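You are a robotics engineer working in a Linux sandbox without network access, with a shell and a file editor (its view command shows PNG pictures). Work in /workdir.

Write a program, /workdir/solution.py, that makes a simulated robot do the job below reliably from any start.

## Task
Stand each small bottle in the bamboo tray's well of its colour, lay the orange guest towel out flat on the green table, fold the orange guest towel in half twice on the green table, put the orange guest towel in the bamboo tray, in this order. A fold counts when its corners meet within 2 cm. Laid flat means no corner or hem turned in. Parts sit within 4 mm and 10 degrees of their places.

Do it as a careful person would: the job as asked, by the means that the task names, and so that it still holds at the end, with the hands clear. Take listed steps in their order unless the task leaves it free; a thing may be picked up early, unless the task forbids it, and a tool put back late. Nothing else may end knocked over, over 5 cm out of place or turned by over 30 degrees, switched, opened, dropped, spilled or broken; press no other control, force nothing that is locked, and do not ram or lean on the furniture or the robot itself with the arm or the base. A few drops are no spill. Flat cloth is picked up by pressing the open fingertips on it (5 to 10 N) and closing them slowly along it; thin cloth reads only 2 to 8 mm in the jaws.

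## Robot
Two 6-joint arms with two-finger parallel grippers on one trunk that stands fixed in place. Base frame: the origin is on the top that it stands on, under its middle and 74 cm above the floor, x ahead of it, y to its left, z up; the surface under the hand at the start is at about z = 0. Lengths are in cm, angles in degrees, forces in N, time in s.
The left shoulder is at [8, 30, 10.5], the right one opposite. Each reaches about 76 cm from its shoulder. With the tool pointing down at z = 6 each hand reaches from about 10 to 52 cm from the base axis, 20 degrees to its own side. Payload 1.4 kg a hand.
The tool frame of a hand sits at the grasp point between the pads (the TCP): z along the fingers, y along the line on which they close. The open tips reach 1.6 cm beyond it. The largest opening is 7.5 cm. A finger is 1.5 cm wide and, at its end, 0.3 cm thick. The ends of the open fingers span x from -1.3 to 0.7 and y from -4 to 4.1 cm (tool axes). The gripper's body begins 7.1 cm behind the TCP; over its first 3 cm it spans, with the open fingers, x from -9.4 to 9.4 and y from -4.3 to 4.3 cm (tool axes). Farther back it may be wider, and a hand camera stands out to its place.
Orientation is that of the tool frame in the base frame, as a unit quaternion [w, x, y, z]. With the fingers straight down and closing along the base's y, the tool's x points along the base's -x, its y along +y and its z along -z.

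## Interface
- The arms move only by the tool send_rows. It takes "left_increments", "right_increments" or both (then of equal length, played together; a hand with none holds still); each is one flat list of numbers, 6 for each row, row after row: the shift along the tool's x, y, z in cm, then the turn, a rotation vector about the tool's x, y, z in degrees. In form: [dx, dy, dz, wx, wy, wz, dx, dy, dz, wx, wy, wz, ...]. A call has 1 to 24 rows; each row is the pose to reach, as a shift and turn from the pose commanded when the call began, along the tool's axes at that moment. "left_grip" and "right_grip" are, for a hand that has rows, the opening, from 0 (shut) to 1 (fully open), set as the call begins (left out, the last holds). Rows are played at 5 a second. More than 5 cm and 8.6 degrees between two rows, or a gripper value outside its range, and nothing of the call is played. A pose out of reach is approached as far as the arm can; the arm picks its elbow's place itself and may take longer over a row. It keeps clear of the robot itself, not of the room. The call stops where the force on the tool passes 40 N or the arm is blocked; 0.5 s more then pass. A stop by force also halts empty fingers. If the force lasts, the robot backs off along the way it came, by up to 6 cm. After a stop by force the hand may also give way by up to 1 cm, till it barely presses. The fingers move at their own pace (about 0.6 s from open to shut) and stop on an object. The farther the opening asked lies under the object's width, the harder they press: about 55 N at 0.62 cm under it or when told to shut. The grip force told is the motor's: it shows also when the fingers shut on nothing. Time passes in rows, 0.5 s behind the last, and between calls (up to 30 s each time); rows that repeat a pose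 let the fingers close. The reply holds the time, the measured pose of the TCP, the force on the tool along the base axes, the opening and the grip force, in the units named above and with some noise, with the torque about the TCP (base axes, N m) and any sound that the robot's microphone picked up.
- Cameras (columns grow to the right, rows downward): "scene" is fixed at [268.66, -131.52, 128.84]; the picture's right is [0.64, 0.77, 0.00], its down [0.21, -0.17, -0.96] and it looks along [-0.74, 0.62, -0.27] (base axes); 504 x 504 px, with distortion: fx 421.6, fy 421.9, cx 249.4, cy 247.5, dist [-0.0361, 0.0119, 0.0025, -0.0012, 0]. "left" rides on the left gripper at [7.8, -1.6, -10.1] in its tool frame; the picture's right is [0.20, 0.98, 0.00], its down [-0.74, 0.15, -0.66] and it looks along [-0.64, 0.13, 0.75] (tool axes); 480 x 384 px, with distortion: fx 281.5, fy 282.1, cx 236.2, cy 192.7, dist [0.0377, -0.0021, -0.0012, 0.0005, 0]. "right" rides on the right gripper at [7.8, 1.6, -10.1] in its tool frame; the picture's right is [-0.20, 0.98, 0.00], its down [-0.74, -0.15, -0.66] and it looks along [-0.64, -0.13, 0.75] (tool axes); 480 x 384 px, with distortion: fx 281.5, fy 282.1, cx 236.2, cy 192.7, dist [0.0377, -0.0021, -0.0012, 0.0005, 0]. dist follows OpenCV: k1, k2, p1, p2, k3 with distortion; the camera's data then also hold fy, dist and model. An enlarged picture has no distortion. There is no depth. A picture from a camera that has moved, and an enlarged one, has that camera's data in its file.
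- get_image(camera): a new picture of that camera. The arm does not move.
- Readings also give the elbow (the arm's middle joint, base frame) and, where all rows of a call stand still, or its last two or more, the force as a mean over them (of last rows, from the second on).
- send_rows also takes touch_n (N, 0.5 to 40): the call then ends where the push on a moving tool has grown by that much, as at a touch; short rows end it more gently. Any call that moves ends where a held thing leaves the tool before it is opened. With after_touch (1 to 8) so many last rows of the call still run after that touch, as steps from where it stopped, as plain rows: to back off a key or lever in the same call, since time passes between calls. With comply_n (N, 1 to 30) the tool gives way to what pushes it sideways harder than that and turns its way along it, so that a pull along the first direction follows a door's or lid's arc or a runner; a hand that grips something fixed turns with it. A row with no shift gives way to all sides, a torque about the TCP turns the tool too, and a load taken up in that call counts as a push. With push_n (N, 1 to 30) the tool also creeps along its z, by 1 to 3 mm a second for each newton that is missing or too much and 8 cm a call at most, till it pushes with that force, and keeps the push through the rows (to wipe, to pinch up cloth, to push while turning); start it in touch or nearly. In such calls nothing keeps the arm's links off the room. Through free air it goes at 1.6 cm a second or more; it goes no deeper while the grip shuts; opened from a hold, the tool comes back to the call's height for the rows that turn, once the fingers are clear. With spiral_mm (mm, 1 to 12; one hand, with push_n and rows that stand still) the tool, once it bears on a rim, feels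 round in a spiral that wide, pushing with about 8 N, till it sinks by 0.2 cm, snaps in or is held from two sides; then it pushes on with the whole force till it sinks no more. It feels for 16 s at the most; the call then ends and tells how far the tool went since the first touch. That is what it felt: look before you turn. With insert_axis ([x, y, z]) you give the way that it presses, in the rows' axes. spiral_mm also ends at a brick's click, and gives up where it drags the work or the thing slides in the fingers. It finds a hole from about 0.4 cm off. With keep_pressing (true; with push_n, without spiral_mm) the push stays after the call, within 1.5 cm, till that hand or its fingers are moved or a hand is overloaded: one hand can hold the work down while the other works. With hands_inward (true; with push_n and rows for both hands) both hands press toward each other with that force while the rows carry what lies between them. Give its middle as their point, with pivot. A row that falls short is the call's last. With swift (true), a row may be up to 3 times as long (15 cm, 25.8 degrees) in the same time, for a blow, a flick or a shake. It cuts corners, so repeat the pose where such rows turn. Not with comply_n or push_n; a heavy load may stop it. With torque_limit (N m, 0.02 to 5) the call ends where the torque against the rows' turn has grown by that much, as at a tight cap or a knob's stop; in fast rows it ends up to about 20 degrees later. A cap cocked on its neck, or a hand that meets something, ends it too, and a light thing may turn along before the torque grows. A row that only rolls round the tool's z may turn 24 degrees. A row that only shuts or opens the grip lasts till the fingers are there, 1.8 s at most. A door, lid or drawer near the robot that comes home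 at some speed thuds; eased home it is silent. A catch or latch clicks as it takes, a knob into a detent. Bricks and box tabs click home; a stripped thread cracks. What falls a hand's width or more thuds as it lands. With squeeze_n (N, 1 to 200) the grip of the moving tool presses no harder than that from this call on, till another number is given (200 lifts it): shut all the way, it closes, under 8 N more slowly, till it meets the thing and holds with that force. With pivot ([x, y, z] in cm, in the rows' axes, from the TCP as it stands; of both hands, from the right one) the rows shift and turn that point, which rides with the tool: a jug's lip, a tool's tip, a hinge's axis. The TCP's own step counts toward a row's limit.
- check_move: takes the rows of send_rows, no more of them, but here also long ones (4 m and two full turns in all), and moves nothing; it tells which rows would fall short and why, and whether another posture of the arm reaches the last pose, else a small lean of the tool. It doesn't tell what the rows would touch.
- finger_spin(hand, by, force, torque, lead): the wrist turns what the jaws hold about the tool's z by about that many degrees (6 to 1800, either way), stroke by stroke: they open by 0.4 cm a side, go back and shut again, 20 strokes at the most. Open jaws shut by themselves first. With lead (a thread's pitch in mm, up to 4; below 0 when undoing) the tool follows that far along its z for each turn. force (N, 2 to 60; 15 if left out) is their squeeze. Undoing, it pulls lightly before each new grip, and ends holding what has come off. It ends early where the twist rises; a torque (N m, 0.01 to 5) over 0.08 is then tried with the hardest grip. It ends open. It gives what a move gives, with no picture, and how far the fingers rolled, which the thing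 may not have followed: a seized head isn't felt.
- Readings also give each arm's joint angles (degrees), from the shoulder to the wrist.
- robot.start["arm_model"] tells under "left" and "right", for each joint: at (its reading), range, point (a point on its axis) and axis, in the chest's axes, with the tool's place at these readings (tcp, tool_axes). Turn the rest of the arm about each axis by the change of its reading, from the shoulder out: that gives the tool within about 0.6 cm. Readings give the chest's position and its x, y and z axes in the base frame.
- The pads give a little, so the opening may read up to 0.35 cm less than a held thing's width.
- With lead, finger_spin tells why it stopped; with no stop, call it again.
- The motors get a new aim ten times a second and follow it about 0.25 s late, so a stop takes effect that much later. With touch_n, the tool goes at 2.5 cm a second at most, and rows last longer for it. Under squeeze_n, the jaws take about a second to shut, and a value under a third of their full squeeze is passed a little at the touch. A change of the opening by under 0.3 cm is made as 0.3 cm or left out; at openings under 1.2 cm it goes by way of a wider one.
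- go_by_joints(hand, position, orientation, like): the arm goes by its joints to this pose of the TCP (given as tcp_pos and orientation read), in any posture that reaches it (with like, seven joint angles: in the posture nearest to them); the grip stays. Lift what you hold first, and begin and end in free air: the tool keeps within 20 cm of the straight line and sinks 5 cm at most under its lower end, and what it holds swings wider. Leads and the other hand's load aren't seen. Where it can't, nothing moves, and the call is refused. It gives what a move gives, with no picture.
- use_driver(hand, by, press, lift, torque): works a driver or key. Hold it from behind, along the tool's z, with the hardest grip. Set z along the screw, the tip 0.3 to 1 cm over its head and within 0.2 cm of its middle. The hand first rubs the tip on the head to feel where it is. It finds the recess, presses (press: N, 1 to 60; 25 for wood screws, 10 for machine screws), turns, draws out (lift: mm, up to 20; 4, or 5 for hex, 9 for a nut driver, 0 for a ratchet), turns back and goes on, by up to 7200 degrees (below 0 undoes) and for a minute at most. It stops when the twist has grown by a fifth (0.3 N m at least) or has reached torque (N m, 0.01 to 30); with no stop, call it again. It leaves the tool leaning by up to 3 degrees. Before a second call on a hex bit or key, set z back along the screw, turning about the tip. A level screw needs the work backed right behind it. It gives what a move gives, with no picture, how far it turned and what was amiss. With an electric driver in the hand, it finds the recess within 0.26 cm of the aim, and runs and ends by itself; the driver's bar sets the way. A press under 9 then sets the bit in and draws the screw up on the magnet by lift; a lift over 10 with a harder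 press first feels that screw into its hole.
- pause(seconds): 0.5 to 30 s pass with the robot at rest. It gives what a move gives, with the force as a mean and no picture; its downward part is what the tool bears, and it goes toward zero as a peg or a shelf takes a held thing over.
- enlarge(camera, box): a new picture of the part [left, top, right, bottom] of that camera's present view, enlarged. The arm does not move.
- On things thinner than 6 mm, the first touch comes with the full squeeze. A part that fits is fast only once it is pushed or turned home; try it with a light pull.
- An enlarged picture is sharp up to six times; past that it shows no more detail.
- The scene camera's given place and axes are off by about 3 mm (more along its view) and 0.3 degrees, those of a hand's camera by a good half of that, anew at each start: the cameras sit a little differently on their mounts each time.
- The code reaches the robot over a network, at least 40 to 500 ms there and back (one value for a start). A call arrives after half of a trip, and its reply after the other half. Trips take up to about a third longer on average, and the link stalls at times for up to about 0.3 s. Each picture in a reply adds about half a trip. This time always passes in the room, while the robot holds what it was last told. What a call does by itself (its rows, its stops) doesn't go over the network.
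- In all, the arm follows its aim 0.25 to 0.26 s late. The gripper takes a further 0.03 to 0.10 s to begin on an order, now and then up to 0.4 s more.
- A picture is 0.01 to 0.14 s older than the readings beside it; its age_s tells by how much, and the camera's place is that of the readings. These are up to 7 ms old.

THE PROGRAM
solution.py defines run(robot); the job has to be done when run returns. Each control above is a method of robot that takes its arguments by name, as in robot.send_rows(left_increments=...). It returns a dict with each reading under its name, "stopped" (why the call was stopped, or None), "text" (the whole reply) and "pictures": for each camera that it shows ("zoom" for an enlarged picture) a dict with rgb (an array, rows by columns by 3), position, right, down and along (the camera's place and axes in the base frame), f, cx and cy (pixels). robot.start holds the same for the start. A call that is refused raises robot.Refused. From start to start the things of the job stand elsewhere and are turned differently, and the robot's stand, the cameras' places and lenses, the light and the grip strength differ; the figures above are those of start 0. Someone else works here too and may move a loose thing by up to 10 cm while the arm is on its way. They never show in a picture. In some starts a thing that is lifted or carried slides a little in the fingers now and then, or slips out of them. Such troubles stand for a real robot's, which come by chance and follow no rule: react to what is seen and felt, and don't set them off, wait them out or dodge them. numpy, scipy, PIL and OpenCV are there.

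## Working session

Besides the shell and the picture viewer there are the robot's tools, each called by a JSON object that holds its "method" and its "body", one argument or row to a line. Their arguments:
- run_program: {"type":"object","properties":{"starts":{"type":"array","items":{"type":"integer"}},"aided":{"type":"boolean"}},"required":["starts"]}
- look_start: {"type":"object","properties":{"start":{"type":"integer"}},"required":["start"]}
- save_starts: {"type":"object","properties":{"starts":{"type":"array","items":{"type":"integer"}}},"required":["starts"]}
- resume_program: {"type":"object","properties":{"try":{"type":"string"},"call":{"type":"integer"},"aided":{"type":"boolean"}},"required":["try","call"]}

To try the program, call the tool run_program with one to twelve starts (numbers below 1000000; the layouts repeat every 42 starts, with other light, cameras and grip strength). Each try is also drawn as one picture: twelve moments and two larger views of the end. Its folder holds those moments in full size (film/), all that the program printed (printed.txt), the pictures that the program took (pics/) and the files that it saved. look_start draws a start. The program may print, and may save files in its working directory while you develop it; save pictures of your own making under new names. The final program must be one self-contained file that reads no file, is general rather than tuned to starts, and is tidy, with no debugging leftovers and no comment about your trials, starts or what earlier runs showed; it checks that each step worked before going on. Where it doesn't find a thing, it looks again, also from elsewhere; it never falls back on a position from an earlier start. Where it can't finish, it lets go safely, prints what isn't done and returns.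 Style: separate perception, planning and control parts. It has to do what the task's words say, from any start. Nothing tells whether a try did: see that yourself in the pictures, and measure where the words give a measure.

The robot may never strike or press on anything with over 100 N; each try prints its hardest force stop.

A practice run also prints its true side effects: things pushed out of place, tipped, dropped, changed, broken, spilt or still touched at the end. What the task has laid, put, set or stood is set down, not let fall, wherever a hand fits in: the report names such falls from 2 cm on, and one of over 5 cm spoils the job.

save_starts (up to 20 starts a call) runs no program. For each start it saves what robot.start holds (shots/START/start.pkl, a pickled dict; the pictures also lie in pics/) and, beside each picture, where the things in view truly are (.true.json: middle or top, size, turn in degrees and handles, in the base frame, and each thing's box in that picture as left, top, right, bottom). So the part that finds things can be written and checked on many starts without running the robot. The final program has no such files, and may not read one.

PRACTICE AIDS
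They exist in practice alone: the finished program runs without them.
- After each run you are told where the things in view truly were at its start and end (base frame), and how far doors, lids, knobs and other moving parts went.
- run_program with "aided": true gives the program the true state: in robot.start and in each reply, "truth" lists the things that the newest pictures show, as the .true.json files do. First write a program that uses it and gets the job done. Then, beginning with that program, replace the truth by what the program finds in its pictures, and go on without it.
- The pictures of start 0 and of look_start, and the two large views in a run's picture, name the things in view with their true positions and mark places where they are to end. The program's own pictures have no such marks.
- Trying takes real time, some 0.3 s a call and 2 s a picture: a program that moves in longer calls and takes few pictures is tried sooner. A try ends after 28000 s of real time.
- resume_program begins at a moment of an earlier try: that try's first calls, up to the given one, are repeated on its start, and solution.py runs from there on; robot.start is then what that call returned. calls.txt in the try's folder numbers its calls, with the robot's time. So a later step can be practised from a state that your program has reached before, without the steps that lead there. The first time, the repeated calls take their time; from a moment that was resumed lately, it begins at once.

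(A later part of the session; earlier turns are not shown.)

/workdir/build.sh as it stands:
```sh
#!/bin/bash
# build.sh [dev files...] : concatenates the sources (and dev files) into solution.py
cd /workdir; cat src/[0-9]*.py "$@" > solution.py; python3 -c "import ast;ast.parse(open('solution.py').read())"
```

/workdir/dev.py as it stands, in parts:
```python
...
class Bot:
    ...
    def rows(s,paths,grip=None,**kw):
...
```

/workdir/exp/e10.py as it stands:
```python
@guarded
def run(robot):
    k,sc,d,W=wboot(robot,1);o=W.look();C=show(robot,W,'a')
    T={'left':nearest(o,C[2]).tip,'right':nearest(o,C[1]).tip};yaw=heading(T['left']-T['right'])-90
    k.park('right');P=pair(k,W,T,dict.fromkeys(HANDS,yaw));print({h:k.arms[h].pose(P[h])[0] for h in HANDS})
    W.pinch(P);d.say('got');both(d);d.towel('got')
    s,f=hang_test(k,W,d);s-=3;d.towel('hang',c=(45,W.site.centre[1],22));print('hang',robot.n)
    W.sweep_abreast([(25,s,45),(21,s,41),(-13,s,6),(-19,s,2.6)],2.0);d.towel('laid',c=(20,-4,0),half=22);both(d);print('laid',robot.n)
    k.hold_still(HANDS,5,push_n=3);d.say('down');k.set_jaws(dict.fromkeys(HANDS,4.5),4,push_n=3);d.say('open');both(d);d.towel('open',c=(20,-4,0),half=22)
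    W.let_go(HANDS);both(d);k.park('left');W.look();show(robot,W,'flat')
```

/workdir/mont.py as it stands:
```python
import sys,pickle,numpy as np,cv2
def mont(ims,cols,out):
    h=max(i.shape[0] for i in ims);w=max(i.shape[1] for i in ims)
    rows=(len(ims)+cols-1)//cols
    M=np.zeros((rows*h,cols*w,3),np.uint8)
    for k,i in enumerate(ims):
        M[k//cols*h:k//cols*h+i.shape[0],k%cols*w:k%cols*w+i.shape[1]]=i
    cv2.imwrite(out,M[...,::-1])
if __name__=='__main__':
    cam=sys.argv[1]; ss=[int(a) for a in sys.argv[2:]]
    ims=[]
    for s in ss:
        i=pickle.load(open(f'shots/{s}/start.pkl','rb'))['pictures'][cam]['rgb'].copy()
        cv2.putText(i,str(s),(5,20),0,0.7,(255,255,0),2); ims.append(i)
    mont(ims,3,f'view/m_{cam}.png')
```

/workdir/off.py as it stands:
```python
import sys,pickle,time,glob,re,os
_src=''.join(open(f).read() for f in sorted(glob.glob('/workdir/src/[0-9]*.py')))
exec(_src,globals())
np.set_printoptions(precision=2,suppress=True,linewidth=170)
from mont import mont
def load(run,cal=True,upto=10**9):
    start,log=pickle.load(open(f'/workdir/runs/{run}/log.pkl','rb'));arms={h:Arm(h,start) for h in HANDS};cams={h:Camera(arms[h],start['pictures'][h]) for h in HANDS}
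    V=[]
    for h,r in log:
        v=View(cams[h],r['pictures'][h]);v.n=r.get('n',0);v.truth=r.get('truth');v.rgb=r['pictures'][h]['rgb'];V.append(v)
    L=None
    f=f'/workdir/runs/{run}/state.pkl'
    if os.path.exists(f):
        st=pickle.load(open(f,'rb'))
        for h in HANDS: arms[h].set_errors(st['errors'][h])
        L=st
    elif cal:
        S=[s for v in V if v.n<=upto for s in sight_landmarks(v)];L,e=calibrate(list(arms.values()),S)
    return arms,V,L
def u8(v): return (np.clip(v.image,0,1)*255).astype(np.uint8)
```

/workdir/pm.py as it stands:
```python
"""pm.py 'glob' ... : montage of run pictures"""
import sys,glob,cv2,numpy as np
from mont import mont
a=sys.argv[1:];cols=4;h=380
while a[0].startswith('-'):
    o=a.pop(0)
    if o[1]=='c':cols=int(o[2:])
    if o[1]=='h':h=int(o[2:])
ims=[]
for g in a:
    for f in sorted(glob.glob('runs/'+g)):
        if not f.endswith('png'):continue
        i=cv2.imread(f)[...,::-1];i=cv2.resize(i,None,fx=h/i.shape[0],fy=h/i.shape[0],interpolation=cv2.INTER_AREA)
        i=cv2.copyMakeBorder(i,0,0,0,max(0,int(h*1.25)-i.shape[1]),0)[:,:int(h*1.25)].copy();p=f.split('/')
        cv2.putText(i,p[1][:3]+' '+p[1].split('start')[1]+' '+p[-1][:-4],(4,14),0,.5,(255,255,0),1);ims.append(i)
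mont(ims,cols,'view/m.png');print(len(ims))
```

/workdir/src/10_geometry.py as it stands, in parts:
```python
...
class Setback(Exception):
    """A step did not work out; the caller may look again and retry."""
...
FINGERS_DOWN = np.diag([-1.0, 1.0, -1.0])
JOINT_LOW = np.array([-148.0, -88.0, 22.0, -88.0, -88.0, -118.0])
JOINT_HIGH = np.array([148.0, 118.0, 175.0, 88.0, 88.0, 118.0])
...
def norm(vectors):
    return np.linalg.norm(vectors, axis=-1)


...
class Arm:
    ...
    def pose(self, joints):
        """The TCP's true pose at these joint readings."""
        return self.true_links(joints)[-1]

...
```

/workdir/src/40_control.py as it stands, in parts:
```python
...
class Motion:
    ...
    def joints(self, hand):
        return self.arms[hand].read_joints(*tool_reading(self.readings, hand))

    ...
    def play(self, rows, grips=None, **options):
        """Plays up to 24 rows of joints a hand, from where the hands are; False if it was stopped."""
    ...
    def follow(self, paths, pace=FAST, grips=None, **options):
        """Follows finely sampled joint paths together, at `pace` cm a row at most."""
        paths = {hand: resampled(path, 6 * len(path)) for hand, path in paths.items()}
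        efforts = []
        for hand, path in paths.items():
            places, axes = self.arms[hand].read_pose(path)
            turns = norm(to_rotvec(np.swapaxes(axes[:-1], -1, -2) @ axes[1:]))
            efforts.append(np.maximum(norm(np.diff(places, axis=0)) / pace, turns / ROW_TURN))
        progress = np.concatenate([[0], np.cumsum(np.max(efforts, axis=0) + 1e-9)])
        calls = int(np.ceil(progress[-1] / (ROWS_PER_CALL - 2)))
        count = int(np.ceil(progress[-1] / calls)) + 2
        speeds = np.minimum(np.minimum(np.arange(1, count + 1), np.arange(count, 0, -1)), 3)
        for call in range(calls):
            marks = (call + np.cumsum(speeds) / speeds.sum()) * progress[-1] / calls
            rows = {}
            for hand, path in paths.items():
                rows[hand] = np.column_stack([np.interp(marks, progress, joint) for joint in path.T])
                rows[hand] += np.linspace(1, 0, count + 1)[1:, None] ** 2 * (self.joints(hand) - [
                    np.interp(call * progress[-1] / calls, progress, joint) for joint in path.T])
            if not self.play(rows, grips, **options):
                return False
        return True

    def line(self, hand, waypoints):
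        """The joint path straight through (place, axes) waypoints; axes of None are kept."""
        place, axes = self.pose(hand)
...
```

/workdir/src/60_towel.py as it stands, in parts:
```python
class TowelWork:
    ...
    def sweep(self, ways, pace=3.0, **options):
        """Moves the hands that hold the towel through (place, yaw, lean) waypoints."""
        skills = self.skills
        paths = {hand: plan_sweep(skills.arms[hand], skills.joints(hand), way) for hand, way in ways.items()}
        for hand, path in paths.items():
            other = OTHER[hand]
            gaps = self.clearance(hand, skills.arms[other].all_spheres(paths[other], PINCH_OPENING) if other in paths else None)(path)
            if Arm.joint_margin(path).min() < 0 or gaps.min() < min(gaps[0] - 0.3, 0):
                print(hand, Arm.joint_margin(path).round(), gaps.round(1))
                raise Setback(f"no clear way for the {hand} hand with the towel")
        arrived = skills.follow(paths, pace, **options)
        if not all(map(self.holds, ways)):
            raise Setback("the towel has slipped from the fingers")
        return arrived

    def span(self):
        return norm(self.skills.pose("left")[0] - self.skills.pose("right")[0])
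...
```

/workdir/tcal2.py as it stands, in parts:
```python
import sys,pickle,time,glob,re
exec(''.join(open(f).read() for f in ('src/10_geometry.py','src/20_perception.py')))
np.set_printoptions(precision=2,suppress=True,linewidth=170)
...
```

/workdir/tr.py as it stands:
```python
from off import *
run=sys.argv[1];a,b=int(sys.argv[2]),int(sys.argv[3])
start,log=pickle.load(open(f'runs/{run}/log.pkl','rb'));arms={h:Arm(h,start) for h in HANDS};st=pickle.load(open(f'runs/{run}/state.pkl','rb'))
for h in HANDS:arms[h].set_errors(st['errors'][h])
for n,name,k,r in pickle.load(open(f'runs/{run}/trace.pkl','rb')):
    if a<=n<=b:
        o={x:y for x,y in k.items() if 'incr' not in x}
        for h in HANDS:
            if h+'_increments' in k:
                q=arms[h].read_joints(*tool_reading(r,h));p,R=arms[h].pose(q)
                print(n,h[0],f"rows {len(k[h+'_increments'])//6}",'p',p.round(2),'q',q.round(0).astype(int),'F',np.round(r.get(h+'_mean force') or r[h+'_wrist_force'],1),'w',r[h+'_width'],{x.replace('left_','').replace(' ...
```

```bash
cd /workdir; python3 - <<'E'
import re
p='src/10_geometry.py';s=open(p).read()
s=s.replace("JOINT_LOW = np.array([-148.0, -88.0, 22.0,","JOINT_LOW = np.array([-148.0, -88.0, 35.0,");open(p,'w').write(s)
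p='src/40_control.py';s=open(p).read()
s=s.replace("""            if not self.play(rows, grips, **options):
                return False
        return True
""","""            if not self.play(rows, grips, **options):
                return False
            if any(norm(self.pose(hand)[0] - self.arms[hand].pose(joints[-1])[0]) > 3.5 for hand, joints in rows.items()):
                return False
        return True
""");open(p,'w').write(s)
p='src/60_towel.py';s=open(p).read()
s=s.replace("""            raise Setback("the towel has slipped from the fingers")
        return arrived
""","""            raise Setback("the towel has slipped from the fingers")
        if not arrived:
            raise Setback("a hand with the towel was stopped on its way")
""");open(p,'w').write(s)
E
cat src/55_bottles.py src/32_plan_bottles.py; python3 tr.py 027_start1 14 27
```

```text
class BottleWork:
    """Brings the bottles into their wells, handing them over on the table where need be."""

    def __init__(self, skills, scene):
        self.skills, self.scene = skills, scene
        self.hand = self.colour = self.held = self.origin = self.first_view = None

    def clearance(self, opening=BOTTLE_OPENING, floor=-0.8, **more):
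        return self.skills.clearance(self.hand, floor, blocks=self.scene.blocks(self.colour), opening=opening, **more)

    def foot(self):
        place, axes = self.skills.pose(self.hand)
        return place + axes @ self.held.foot

    def grips_bottle(self):
        return 1.6 < self.skills.width(self.hand) < 3.3

    def pick(self, hand, colour):
        """Takes a bottle by its body, after a last look from just above it."""
        self.hand, self.colour = hand, colour
        skills, arm, bottle = self.skills, self.skills.arms[hand], self.scene.bottles[colour]
        axes = arm.pose(plan_bottle_grip(arm, bottle, self.clearance()))[1]
        skills.travel(hand, arm.reach(at_height(bottle.point(GRIP_HEIGHT), HOVER), axes), BOTTLE_OPENING)
        if bottle.stands:
            cap = find_cap(skills.snap(hand), colour, bottle.cap[2], bottle.cap, 3.0)
            if cap is None or norm(cap - bottle.cap) > 1.5:
                raise Setback(f"the {colour} bottle is not where it was")
            bottle = self.scene.bottles[colour] = bottle_under(cap)
        grip = bottle.point(GRIP_HEIGHT)
        moved = skills.glide({hand: [(grip + 4.5 * UP, axes), (grip, axes)]}, SLOW)
        if not moved or skills.settle(hand, grip, axes, 0.15) > 0.7:
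            raise Setback(f"something is in the way of the {colour} bottle")
        skills.set_jaws({hand: 0}, 4)
        if not self.grips_bottle():
            raise Setback(f"the jaws missed the {colour} bottle")
        self.held = bottle_in_hand(bottle, *skills.pose(hand))
        self.origin = bottle.foot if bottle.stands else None
        self.first_view = skills.snap(hand)

    def move(self, path, pace):
        if not self.skills.follow({self.hand: path}, pace) or not self.grips_bottle():
            self.scene.bottles[self.colour] = Bottle(self.foot(), UP)
            raise Setback(f"the {self.colour} bottle did not get there")

    def move_foot(self, foot, axes):
        self.move(self.skills.line(self.hand, [(foot - axes @ self.held.foot, axes)]), SLOW)

    def check_hold(self):
        """Looks at the held bottle; if it has slid, the hold is corrected and the step given up."""
        view = self.skills.snap(self.hand)
        slide = measure_slide(self.first_view, view, self.held)
        if slide is None or abs(slide) > 0.22 or self.skills.width(self.hand) < 2.45:
            self.held = Bottle(self.held.point(-3.0 if slide is None else -slide), self.held.axis)
            raise Setback(f"the {self.colour} bottle has slid in the jaws")
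        return view

    def swing_over(self, goal):
        """Turns a bottle that lay on the table, in the air, until it is just above its place."""
        skills, arm = self.skills, self.skills.arms[self.hand]
        self.move_foot(self.foot() + 4 * UP, skills.pose(self.hand)[1])
        place, axes = arm.pose(goal)
        clearance = self.clearance(3.6, 0.0, load=bottle_spheres(self.held))
        self.move(plan_travel(skills.joints(self.hand), arm.reach(place + 2.5 * UP, axes), clearance, skills.random), 3.0)

    def carry(self, foot, check_before=None):
        """Carries the bottle to just above a point; gives the tool's axes for standing it there.

        Before it passes over the block `check_before`, its hold is checked.
        """
        skills, arm = self.skills, self.skills.arms[self.hand]
        goal = plan_standing(arm, self.held, foot, self.clearance(3.6))
        if (skills.pose(self.hand)[1] @ self.held.axis)[2] < 0.8:
            self.swing_over(goal)
            return arm.pose(goal)[1]
        blocks = self.scene.blocks(self.colour) + [self.scene.table.heap]
        path = plan_carry(arm, skills.joints(self.hand), goal, self.held, blocks, self.clearance(3.6))
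        first = 0 if check_before is None else (check_before.side_distance(arm.pose(path)[0]) < 4).argmax()
        if first > 8:
            self.move(path[:first + 1], 3.0)
            self.check_hold()
            path = path[first:]
        self.move(path, 3.0)
        return arm.pose(goal)[1]

    def let_go(self, opening):
        self.skills.set_jaws({self.hand: opening})
        self.held = None
        self.skills.rise(self.hand)

    def set_down(self, foot, check=True):
        axes = self.carry(foot)
        if check and not looks_bare(self.check_hold(), foot):
            raise Setback("something lies where the bottle was to stand")
        self.move_foot(foot + 0.8 * UP, axes)
        if axes[2, 2] < -0.9:
            self.skills.hold_still([self.hand], 8 if check else 16, push_n=4)
        else:
            self.move_foot(foot, axes)
        self.scene.bottles[self.colour] = Bottle(at_height(self.foot(), foot[2]), UP)
        self.let_go(BOTTLE_OPENING)

    def stand_up(self):
        """Stands up a bottle that lay, or at least lays it down the way that allows it."""
        skills, arm = self.skills, self.skills.arms[self.hand]
        spot = self.bare_spot([self.hand], self.foot())
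        try:
            plan_standing(arm, self.held, spot, self.clearance(3.6))
        except Setback:
            place, axes = arm.pose(goal := plan_lying(arm, self.held, at_height(spot, 1.9), self.clearance()))
            self.swing_over(goal)
            skills.glide({self.hand: [(place, axes)]}, SLOW)
            self.scene.bottles[self.colour] = Bottle(self.foot(), axes @ self.held.axis)
            self.let_go(BOTTLE_OPENING)
            raise Setback(f"the {self.colour} bottle had to be turned first") from None
        self.set_down(spot, check=False)

    def insert(self):
        """Stands the held bottle in its well, and checks by depth and by sight that it is in."""
        skills, scene, hand, colour = self.skills, self.scene, self.hand, self.colour
        well = scene.tray.wells[colour]
        axes = self.carry(well, scene.tray.block)
        self.move_foot(well + 2.4 * UP, axes)
        pairs = scene.sight_wells([self.check_hold()], 1.0)
        if not len(pairs):
            raise Setback("the wells are not where they were")
        was, seen = pairs[norm(pairs[:, 0] - well[:2]).argmin()]
        well = well + at_height(seen - was, 0)
        for width in (4, 8):
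            skills.settle(hand, well + 0.6 * UP - axes @ self.held.foot, axes)
            skills.hold_still([hand], 12, push_n=6, spiral_mm=width)
            if self.foot()[2] < TRAY_TOP - 0.6:
                break
        else:
            raise Setback(f"the {colour} bottle does not go into its well")
        skills.hold_still([hand], 4, push_n=4)
        self.let_go(3.8)
        cap = find_cap(skills.snap(hand), colour, TRAY_FLOOR + BOTTLE_HEIGHT, well, 2.5)
        scene.bottles[colour] = Bottle(well, UP) if cap is None else bottle_under(cap)
        if not scene.is_seated(colour):
            raise Setback(f"the {colour} bottle does not stand in its well")

    def bare_spot(self, hands, near):
        blocks = self.scene.blocks(self.colour) + [self.scene.table.heap]
        return plan_bare_spot([self.skills.arms[hand] for hand in hands], self.scene.table, blocks, near)

    def pick_with_either(self, colour):
        """Takes the bottle with the hand nearer to it, or else with the other one."""
        hand = nearest_hand(self.scene.bottles[colour].foot)
        self.hand, self.colour = hand, colour
        try:
            plan_bottle_grip(self.skills.arms[hand], self.scene.bottles[colour], self.clearance())
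        except Setback:
            hand = OTHER[hand]
        self.pick(hand, colour)

    def bring(self, colour):
        skills, scene = self.skills, self.scene
        if scene.is_seated(colour):
            return
        well, bottle = scene.tray.wells[colour], scene.bottles[colour]
        placer = nearest_hand(scene.tray.centre)
        if not bottle.stands:
            self.pick_with_either(colour)
            self.stand_up()
            skills.park(self.hand)
        if norm((scene.bottles[colour].foot - skills.arms[placer].base)[:2]) > EASY_REACH:
            self.pick_with_either(colour)
            self.set_down(self.bare_spot(HANDS, well))
            skills.park(self.hand)
        self.pick(placer, colour)
        self.insert()
        skills.park(placer)

    def free_hands(self):
        """Puts back a bottle that is still held and draws both arms back."""
        if self.held is not None and self.grips_bottle():
            self.skills.shift({self.hand: max(TRAY_TOP + 1 - self.foot()[2], 0.1) * UP})
            self.set_down(self.bare_spot(HANDS, self.foot()) if self.origin is None else self.origin, check=False)
        self.held = None
        for hand in sorted(HANDS, key=lambda hand: hand != self.hand):
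            self.skills.set_jaws({hand: max(self.skills.width(hand), BOTTLE_OPENING)})
            self.skills.park(hand)

    def recover(self):
        self.free_hands()
        self.scene.review()

    def run(self):
        side = SIDE[nearest_hand(self.scene.tray.centre)]
        for colour in sorted(COLOURS, key=lambda colour: -side * self.scene.tray.wells[colour][1]):
            persist(lambda: self.bring(colour), 7, self.recover)


BOTTLE_OPENING, GRIP_HEIGHT, EASY_REACH = 4.8, 5.7, 46.0


def bottle_spheres(held):
    return [[*held.point(height), BOTTLE_RADIUS] for height in (1.4, 3.4, 5.4)]


def bottle_in_hand(bottle, place, axes):
    """The bottle in the tool frame, once the jaws have centred it between them."""
    axis = unit(bottle.axis @ axes * [1, 0, 1])
    return Bottle((bottle.point(GRIP_HEIGHT) - place) @ axes * [1, 0, 1] - GRIP_HEIGHT * axis, axis)


def upright_poses(held, foot, yaws):
    """The tool poses, one for each yaw, in which the held bottle stands on this point."""
    axes = tool_axes(yaws, -np.degrees(np.arctan2(held.axis[0], -held.axis[2])))
    return foot - axes @ held.foot, axes


def best_posture(arm, places, axes, clearance, costs):
    """Of several tool poses, the joints of the one that is cheapest, in reach and clear of things."""
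    joints = arm.solve(places, axes)
    hover = arm.reach(at_height(places, HOVER), axes)
    margins = np.minimum(arm.joint_margin(joints), arm.joint_margin(arm.solve(places + UP, axes)))
    gaps = np.minimum(clearance(joints), clearance(hover))
    costs = costs + np.abs(joints[:, 5]) / 20 + 30 * np.maximum(1.5 - gaps, 0) + np.maximum(10 - margins, 0) / 2
    costs += np.maximum(LOADED_SHOULDER - hover[:, 1], 0)
    costs[(margins < 2) | (gaps < 0.1) | (arm.joint_margin(hover) < 1.5)] = np.inf
    if costs.min() == np.inf:
        raise Setback(f"the {arm.hand} hand can't get there")
    return joints[costs.argmin()]


def plan_bottle_grip(arm, bottle, clearance):
    """The posture to grip a bottle in; at one that lies, the fingers lean toward its foot if they can."""
    if bottle.stands:
        yaws, leans = np.mgrid[-180:180:10, 0:40:5].reshape(2, -1)
        costs = leans / 2
    else:
        backward, leans = np.meshgrid([1, -1], np.arange(-20, 39, 2))
        backward, leans = backward.ravel(), leans.ravel()
        yaws, costs = heading(bottle.axis) + 90 * (1 + backward), 40.0 - backward * leans
    return best_posture(arm, np.tile(bottle.point(GRIP_HEIGHT), (len(yaws), 1)), tool_axes(yaws, leans), clearance, costs)


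def plan_lying(arm, held, place, clearance):
    """The posture that lays a held bottle down with its foot away from the arm, where it is easy to stand up."""
    lean = np.degrees(np.arctan2(held.axis[2], held.axis[0]))
    lean, flipped = wrap(2 * lean) / 2, held.axis[0] < 0
    yaws = np.arange(-180, 180, 5)
    costs = np.abs(wrap(yaws + 180 * flipped - heading(place - arm.base)))
    return best_posture(arm, np.tile(place, (len(yaws), 1)), tool_axes(yaws, -lean), clearance, costs / 2)


def plan_standing(arm, held, foot, clearance):
    yaws = np.arange(-180, 180, 5)
    return best_posture(arm, *upright_poses(held, foot, yaws), clearance, np.zeros(len(yaws)))


def plan_bare_spot(arms, table, blocks, near):
    """A bare place that these arms reach with upright fingers."""
    spots = MAP_CELLS[::2, ::2].reshape(-1, 3)
    room = np.min([table.room(spots)] + [block.side_distance(spots) for block in blocks], axis=0)
    reaches = np.array([norm((spots - arm.base)[:, :2]) for arm in arms])
    costs = (4 * np.maximum(7 - room, 0) + np.maximum(reaches - 36, 0).sum(axis=0) + 3 * np.maximum(22 - reaches, 0).sum(axis=0)
             + 3 * np.maximum(21 - norm(spots), 0) + norm(spots - near) / 20)
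    return spots[costs.argmin()]


def cheapest_way(cells, costs, start, goal, count=120):
    """A smooth line of evenly spaced points through a grid of costs."""
    index = np.arange(costs.size).reshape(costs.shape)[2:-2, 2:-2].ravel()
    steps = [(i, j) for i in range(-2, 3) for j in range(-2, 3) if np.gcd(i, j) == 1]
    targets = np.array([index + i * costs.shape[1] + j for i, j in steps])
    weights = norm(np.array(steps))[:, None] * (costs.ravel()[index] + costs.ravel()[targets])
    graph = csr_matrix((weights.ravel(), (np.tile(index, len(steps)), targets.ravel())), (costs.size, costs.size))
    points = cells.reshape(-1, 3)[:, :2]
    route, last = [norm(points - start[:2]).argmin()], norm(points - goal[:2]).argmin()
    previous = dijkstra(graph, indices=last, return_predecessors=True)[1]
    while previous[route[-1]] >= 0:
        route.append(previous[route[-1]])
    way = np.vstack([start[:2], points[route[1:-1]], goal[:2]])
    for _ in range(4):
        way[1:-1] = (way[:-2] + 2 * way[1:-1] + way[2:]) / 4
    return evenly_spaced(way, count)


def plan_carry(arm, start, goal, held, blocks, clearance):
    """A joint path that takes a bottle round what stands in its way, and over low things."""
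    ends = [arm.pose(joints) for joints in (start, goal)]
    feet = np.array([place + axes @ held.foot for place, axes in ends])
    cells = MAP_CELLS[::2, ::2]
    reaches = norm((cells - arm.base)[..., :2])
    costs = 1 + 3 * (np.maximum(18 - reaches, 0) + np.maximum(reaches - 46, 0) + np.maximum(18 - norm(cells), 0))
    for block in blocks:
        costs += (4 + block.height ** 2 / 4) * np.clip((5 - block.side_distance(cells)) / 3, 0, 1) ** 2
    way = cheapest_way(cells, costs, *feet)
    needed = np.max([np.where(block.side_distance(way) < BOTTLE_RADIUS + 0.9, block.height + 0.8, 0) for block in blocks], axis=0)
    heights = (needed + 1.6 - 0.8 * np.maximum(norm(way[:, None] - way) - 1.5, 0)).max(axis=1)
    bearings, share = heading(way - arm.base[:2]), np.linspace(0, 1, len(way))
    first, last = turn(2, -bearings[0]) @ ends[0][1], turn(2, -bearings[-1]) @ ends[1][1]
    rolls = turn(2, (goal[5] - start[5]) * share)
    axes = turn(2, bearings) @ rolls @ first @ from_rotvec(share[:, None] * to_rotvec((rolls[-1] @ first).T @ last))
    axes = np.concatenate([np.repeat(axes[:1], 8, axis=0), axes])
    for extra in (0, 1.5, 3, 5, 7):
        line = np.vstack([np.linspace(feet[0], [*way[0], heights[0] + extra], 8), at_height(way, heights + extra)])
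        path = arm.reach(line - axes @ held.foot, axes)
        if arm.joint_margin(path).min() > 1 and clearance(path).min() > min(1.0, clearance(path[[0, -1]]).min() - 0.3):
            return path
    raise Setback("no clear way for the bottle")
14 l rows 8 p [40.32  1.57  2.8 ] q [-38  54  49  77   2  24] F [ 3.3 -2.8  0.7] w 4.51  
14 r rows 8 p [ 34.54 -19.19   2.93] q [ 17  23 100  61  -2 -31] F [0.7 0.5 1.6] w 4.51  
15 l rows 8 p [40.32  1.62  2.05] q [-38  53  51  75   2  24] F [ 2.6 -2.1  5.3] w 4.51 {'push_n': 7.0} 
15 r rows 8 p [ 34.49 -19.24   1.91] q [ 17  23 102  59  -2 -31] F [0.7 0.  5.4] w 4.51 {'push_n': 7.0} 
16 l rows 4 p [39.91  0.53  2.16] q [-39  53  51  74  -1  25] F [ 2.1 -5.3  7.5] w 0.73 {'push_n': 7.0, 'grip': 0.09} and): the held thing left the tool; the comma
16 r rows 4 p [ 34.7  -18.02   2.05] q [ 17  23 102  57   1 -32] F [1.6 2.5 6.2] w 0.68 {'push_n': 7.0, 'grip': 0.09} and): the held thing left the tool; the comma
17 l rows 2 p [39.88  0.38  2.19] q [-39  52  52  73  -1  26] F [-1.1 -1.1  1.9] w 0.35 {'grip': 0.0} 
17 r rows 2 p [ 34.81 -17.93   2.06] q [ 17  23 102  57   1 -32] F [-0.8  1.   1.3] w 0.42 {'grip': 0.0} 
18 l rows 4 p [40.02  0.32  4.06] q [-39  53  47  78  -1  26] F [-1.7 -0.2 -1. ] w 0.35  
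18 r rows 4 p [ 34.9  -17.93   3.77] q [ 17  22 100  61   1 -32] F [ 0.4  2.6 -1. ] w 0.42  
22 l rows 17 p [49.45  3.58 43.6 ] q [-29  30  16  60   0  28] F [ 0.1 -0.2 -3.8] w 0.35  
22 r rows 17 p [ 48.46 -14.49  44.39] q [ 18  28  14  73   0 -20] F [ 0.1 -0.8 -0.9] w 0.4  
23 l rows 3 p [49.48  3.59 43.51] q [-29  30  17  60   0  28] F [-0.1 -0.2 -1.5] w 0.35  
23 r rows 3 p [ 48.55 -14.51  43.55] q [ 18  28  14  74  -1 -20] F [ 1.   0.2 -0.5] w 0.4  
24 l rows 4 p [49.56  4.58 44.62] q [-28  24  26  53  -1  28] F [ 0.2 -1.4  3.2] w 0.35  
24 r rows 4 p [ 48.14 -15.66  44.01] q [ 16  21  26  68   1 -19] F [2.6 0.5 2.3] w 0.4  
25 l rows 2 p [49.6   4.56 44.37] q [-28  25  25  55  -1  28] F [-0.8 -0.4 -2.5] w 0.35  
25 r rows 2 p [ 48.22 -15.65  43.85] q [ 16  21  27  68   1 -19] F [2.1 0.6 1.9] w 0.4  
26 l rows 4 p [49.4   5.06 44.37] q [-27  24  27  54  -2  29] F [ 0.  -3.   1.5] w 0.35  
26 r rows 4 p [ 48.34 -15.98  44.5 ] q [ 15  21  25  67   2 -18] F [ 0.2  2.8 -1.5] w 0.4  
27 l rows 2 p [49.4   5.05 44.38] q [-27  24  26  55  -3  29] F [ 0.4 -2.6  1.2] w 0.35  
27 r rows 2 p [ 48.35 -15.98  44.51] q [ 15  21  25  67   2 -18] F [0.3 2.6 0.4] w 0.4  
```

```bash
cd /workdir; ./build.sh exp/common.py exp/tw.py exp/e10.py
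```

```text
(no output)
```

{"method": "resume_program", "body": {
  "try": "runs/026_start1",
  "call": 88,
  "aided": true
}}

```text
start 1: the program ran to its end; ended at 254 s after 54 calls; force stops 0; side effects: none; picture: runs/028_start1/film.png
truly, at the start (base frame, cm): bamboo tray middle [37.5, 28.3, 1.3], turned 102.0 degrees; small hand cream bottle middle [42.3, -31.2, 4.3], turned 75.0 degrees; small bath foam bottle middle [49.6, -39.6, 4.3], turned 75.0 degrees; small shower gel bottle middle [48.3, -32.8, 4.3], turned 75.0 degrees; small sun lotion bottle middle [37.7, -36.3, 4.3], turned 75.0 degrees; small pillow mist bottle middle [43.7, -38.0, 4.3], turned 75.0 degrees; orange guest towel middle [40.5, -7.4, 2.0], its own corners [[37.7, -16.3, 0.3], [45.3, -4.3, 0.3], [49.2, 0.9, 2.8], [32.4, -15.0, 0.3]], 27% lying open; green table top [28.0, -5.0, 0.0], turned 90.0 degrees; bamboo tray top [40.2, 28.8, 0.6], turned 102.0 degrees; small grey tray middle [44.5, -35.0, 0.7], turned 75.0 degrees
truly, at the end (base frame, cm): bamboo tray middle [37.5, 28.3, 1.3], turned 102.0 degrees; small hand cream bottle middle [42.3, -31.2, 4.3], turned 75.0 degrees; small bath foam bottle middle [49.6, -39.6, 4.3], turned 75.0 degrees; small shower gel bottle middle [48.3, -32.8, 4.3], turned 75.0 degrees; small sun lotion bottle middle [37.7, -36.3, 4.3], turned 75.0 degrees; small pillow mist bottle middle [43.7, -38.0, 4.3], turned 75.0 degrees; orange guest towel middle [26.0, -3.4, 0.4], its own corners [[46.6, -17.5, 0.3], [13.2, -17.4, 0.9], [14.9, 9.4, 1.1], [46.7, 9.9, 1.4]], 87% lying open; green table top [28.0, -5.0, 0.0], turned 90.0 degrees; bamboo tray top [40.2, 28.8, 0.6], turned 102.0 degrees; small grey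 tray middle [44.5, -35.0, 0.7], turned 75.0 degrees
a n 10 C [[14.4, -15.9, 0.9], [35.2, -22.8, 0.3], [43.1, 3.8, 0.4], [12.5, 10.7, 1.4]] open 0.75 top 3.6 area 929
{'left': array([40.29,  1.56,  1.9 ]), 'right': array([ 34.49, -19.31,   1.9 ])}
STOPPED 16 stopped in row 3 (left hand): the held thing left the tool; the commanded pose is now the 
got l t=209 p=[39.82  0.1   4.03] z=[-0.03 -0.07 -1.  ] F=[-1.8  0.1 -1.2] w=0.35 g=52.1 
got r t=209 p=[ 34.78 -18.04   3.75] z=[ 0.01  0.05 -1.  ] F=[ 0.9  1.3 -0.6] w=0.42 g=49.5 
got TOWEL [[14.7, -15.8, 1.1], [36.4, -19.1, 0.3], [42.0, -0.7, 2.1], [13.4, 10.4, 1.6]] top 3.7 open 0.67 edges [21.96 19.32 30.68 26.24]
stretch [[18.4, -0.7], [20.0, -2.0], [20.8, -4.5], [21.5, -12.2]]
hang TOWEL [[44.7, -17.0, 2.5], [51.8, -16.2, 44.2], [51.3, 4.4, 45.6], [51.0, 8.9, 4.2]] top 46.0 open 0.09 edges [42.31 20.65 41.64 26.71]
hang 30
laid TOWEL [[46.9, -17.7, 0.3], [13.8, -14.8, 0.9], [15.0, 5.8, 0.8], [47.4, 9.7, 1.5]] top 2.2 open 0.86 edges [33.23 20.64 32.64 27.43]
laid 35
down l t=233 p=[12.69  6.13  2.93] z=[ 0.01 -0.05 -1.  ] F=[ 2.26 -4.72  5.79] w=0.35 g=51.8 
down r t=233 p=[ 11.74 -13.57   2.66] z=[ 0.01  0.04 -1.  ] F=[1.92 4.25 3.81] w=0.42 g=49.6 
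open l t=235 p=[12.26  8.17  2.76] z=[-0.    0.03 -1.  ] F=[ 0.8  -2.58  3.28] w=4.55 g=0.8 
open r t=235 p=[ 11.1  -15.16   2.59] z=[-0.   -0.03 -1.  ] F=[1.05 1.41 4.2 ] w=4.6 g=1.0 
open TOWEL [[46.7, -17.5, 0.3], [13.0, -17.7, 0.3], [14.6, 6.7, 0.8], [46.8, 9.9, 1.4]] top 1.6 open 0.87 edges [33.7  24.46 32.36 27.42]
flat n 54 C [[46.6, -17.5, 0.3], [13.2, -17.4, 0.9], [14.9, 9.4, 1.1], [46.7, 9.9, 1.4]] open 0.87 top 1.7 area 1078
```

```bash
cd /workdir; ls runs/028_start1/pics; python3 pm.py -c4 -h300 'runs/028_start1/pics/*'; python3 tr.py 028_start1 20 46
```

```text
112_right.json
112_right.png
116_right.json
116_right.png
119_right.json
119_right.png
123_right.json
123_right.png
133_left.json
133_left.png
134_right.json
134_right.png
135_zoom.json
135_zoom.png
145_zoom.json
145_zoom.png
149_zoom.json
149_zoom.png
150_left.json
150_left.png
151_right.json
151_right.png
154_left.json
154_left.png
155_right.json
155_right.png
156_zoom.json
156_zoom.png
160_left.json
160_left.png
161_right.json
161_right.png
165_right.json
165_right.png
168_right.json
168_right.png
172_right.json
172_right.png
o_010_a.png
o_054_flat.png
22 l rows 17 p [49.47  3.84 43.79] q [-29  21  35  48   0  28] F [ 2.9 -2.5  3.5] w 0.33  
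22 r rows 17 p [ 48.31 -14.53  43.65] q [ 18  18  34  62  -1 -20] F [-2.  -0.5 -2.1] w 0.42  
23 l rows 3 p [49.39  3.82 43.74] q [-29  20  36  47   0  28] F [ 2.  -1.2  2.3] w 0.33  
23 r rows 3 p [ 48.31 -14.53  43.66] q [ 18  18  34  62  -1 -20] F [-1.2 -0.5 -1.5] w 0.42  
24 l rows 4 p [49.41  4.57 44.03] q [-28  18  40  45  -1  29] F [ 2.4 -2.8  4.4] w 0.33  
24 r rows 4 p [ 48.54 -15.45  44.12] q [ 16  16  37  59   1 -19] F [ 0.  -0.3 -1.4] w 0.42  
25 l rows 2 p [49.44  4.57 43.98] q [-28  18  41  45  -1  29] F [ 1.4 -1.4  1.5] w 0.33  
25 r rows 2 p [ 48.54 -15.45  44.13] q [ 16  16  37  59   1 -19] F [ 0.   0.5 -1.8] w 0.42  
26 l rows 4 p [49.27  4.96 44.41] q [-27  18  38  47  -2  28] F [-2.9 -1.4 -3.5] w 0.33  
26 r rows 4 p [ 48.32 -15.86  44.12] q [ 15  15  39  59   2 -19] F [-0.2  3.  -0.3] w 0.42  
27 l rows 2 p [49.27  4.95 44.43] q [-27  18  38  47  -2  28] F [-1.8 -2.1 -2.4] w 0.33  
27 r rows 2 p [ 48.33 -15.86  44.13] q [ 15  15  39  59   2 -19] F [ 0.2  2.5 -0.8] w 0.42  
28 l rows 4 p [49.22  5.32 44.08] q [-27  18  39  47  -4  28] F [-3.8 -6.  -3.7] w 0.35  
28 r rows 4 p [ 48.16 -16.17  44.09] q [ 15  14  41  58   3 -18] F [2.2 6.8 3.3] w 0.42  
29 l rows 2 p [49.22  5.34 44.14] q [-26  18  39  47  -4  28] F [-1.9 -5.9 -2.4] w 0.35  
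29 r rows 2 p [ 48.14 -16.11  44.06] q [ 15  14  41  58   3 -18] F [2.  6.4 1.6] w 0.42  
31 l rows 20 p [38.96  5.19 26.2 ] q [-33  24  45  84   0  41] F [-1.9 -1.7 -2.7] w 0.33  
31 r rows 20 p [ 37.74 -15.27  26.17] q [ 20  12  62  84   0 -32] F [-1.1  2.3 -2.9] w 0.42  
32 l rows 20 p [12.69  6.14  2.8 ] q [-66   0 128  49   0  67] F [ 2.7 -4.7  9.4] w 0.35  
32 r rows 20 p [ 11.74 -13.56   2.62] q [ 54 -13 140  54  -1 -58] F [3.9 6.3 4.4] w 0.42  
36 l rows 5 p [12.69  6.13  2.93] q [-66   0 127  49   1  67] F [ 2.3 -4.7  5.8] w 0.35 {'push_n': 3} 
36 r rows 5 p [ 11.74 -13.57   2.66] q [ 54 -13 140  54  -1 -58] F [1.9 4.2 3.8] w 0.42 {'push_n': 3} 
37 l rows 4 p [12.26  8.17  2.76] q [-66   0 128  53   2  67] F [ 0.8 -2.6  3.3] w 4.55 {'push_n': 3, 'grip': 0.6} 
37 r rows 4 p [ 11.1  -15.16   2.59] q [ 54 -12 140  58  -3 -57] F [1.  1.4 4.2] w 4.6 {'push_n': 3, 'grip': 0.6} 
41 l rows 4 p [12.29  7.92  2.82] q [-66   0 128  53   2  67] F [0.4 0.  1.5] w 5.52 {'grip': 0.73} 
41 r rows 4 p [ 10.97 -15.33   2.6 ] q [ 54 -13 140  58  -3 -57] F [ 1.  -0.4  5.1] w 5.52 {'grip': 0.73} 
42 l rows 6 p [12.14  8.51 12.77] q [-66  -4 108  79   2  66] F [-0.1  1.9 -0.9] w 5.54  
42 r rows 6 p [ 10.95 -15.66  12.93] q [ 54 -17 119  85  -3 -57] F [-0.3 -0.8 -0.8] w 5.52  
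45 l rows 13 p [27.81 39.99 18.42] q [25 -5 95 80  0  0] F [ 0.1 -0.7 -0.5] w 7.5 {'grip': 1.0} 
46 r rows 13 p [28.25 -7.72 29.19] q [ 25  -6  84  82  23 -99] F [-1.  -0.1 -1.7] w 7.5 {'grip': 1.0} Traceback (most recent call last):
  File "/workdir/pm.py", line 16, in <module>
    mont(ims,cols,'view/m.png');print(len(ims))
    ~~~~^^^^^^^^^^^^^^^^^^^^^^^
  File "/workdir/mont.py", line 3, in mont
    h=max(i.shape[0] for i in ims);w=max(i.shape[1] for i in ims)
ValueError: max() iterable argument is empty
```

View /workdir/view/m.png

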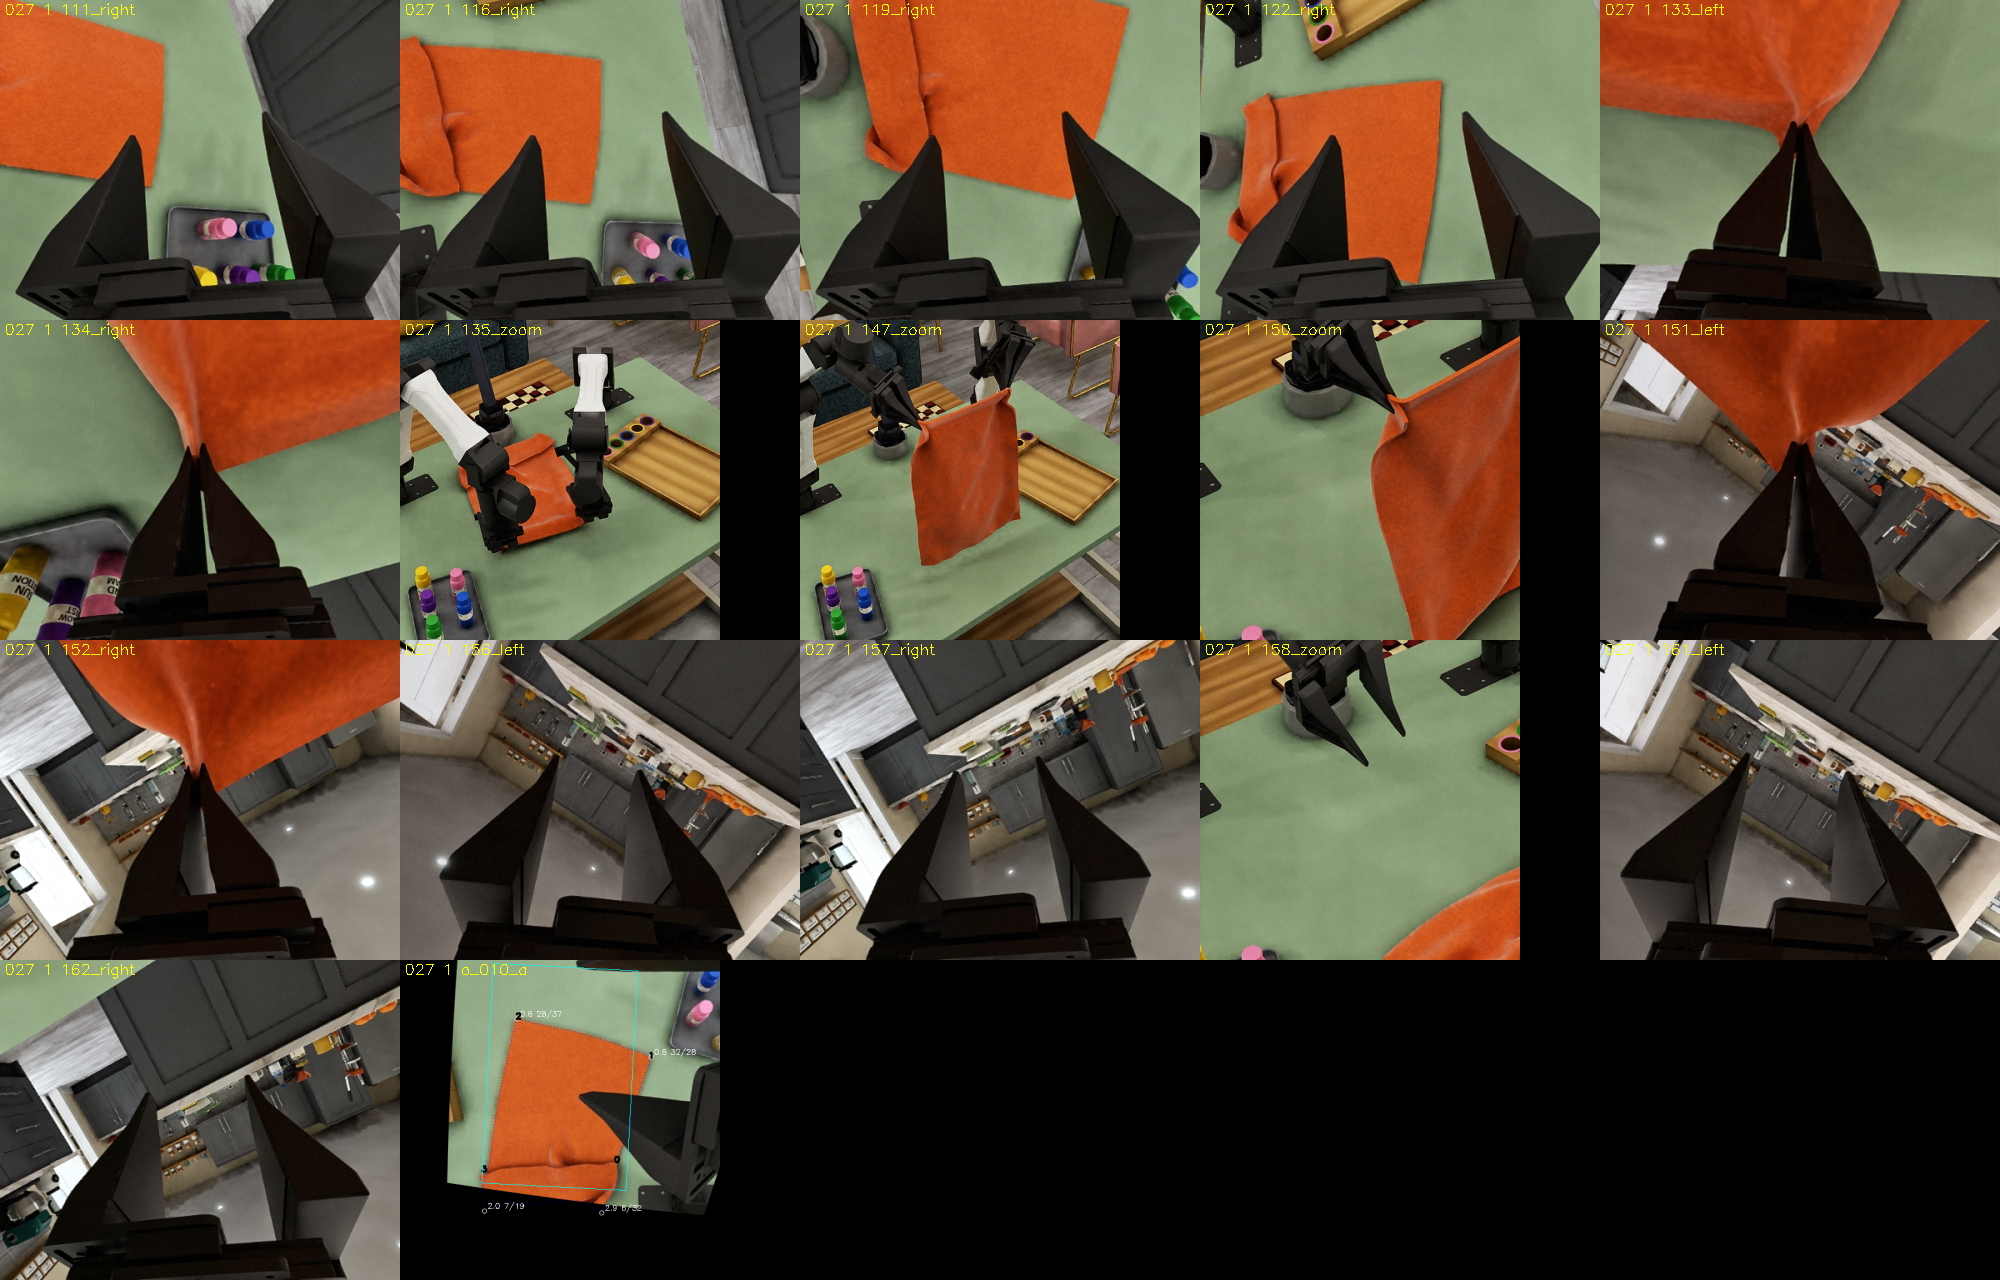

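```bash
cd /workdir; cat pm.py; python3 pm.py -c4 -h330 '028_start1/pics/14[59]*.png' '028_start1/pics/15*.png' '028_start1/pics/16[01]*.png' '028_start1/pics/o_054*.png'
```

```text
"""pm.py 'glob' ... : montage of run pictures"""
import sys,glob,cv2,numpy as np
from mont import mont
a=sys.argv[1:];cols=4;h=380
while a[0].startswith('-'):
    o=a.pop(0)
    if o[1]=='c':cols=int(o[2:])
    if o[1]=='h':h=int(o[2:])
ims=[]
for g in a:
    for f in sorted(glob.glob('runs/'+g)):
        if not f.endswith('png'):continue
        i=cv2.imread(f)[...,::-1];i=cv2.resize(i,None,fx=h/i.shape[0],fy=h/i.shape[0],interpolation=cv2.INTER_AREA)
        i=cv2.copyMakeBorder(i,0,0,0,max(0,int(h*1.25)-i.shape[1]),0)[:,:int(h*1.25)].copy();p=f.split('/')
        cv2.putText(i,p[1][:3]+' '+p[1].split('start')[1]+' '+p[-1][:-4],(4,14),0,.5,(255,255,0),1);ims.append(i)
mont(ims,cols,'view/m.png');print(len(ims))
10
```

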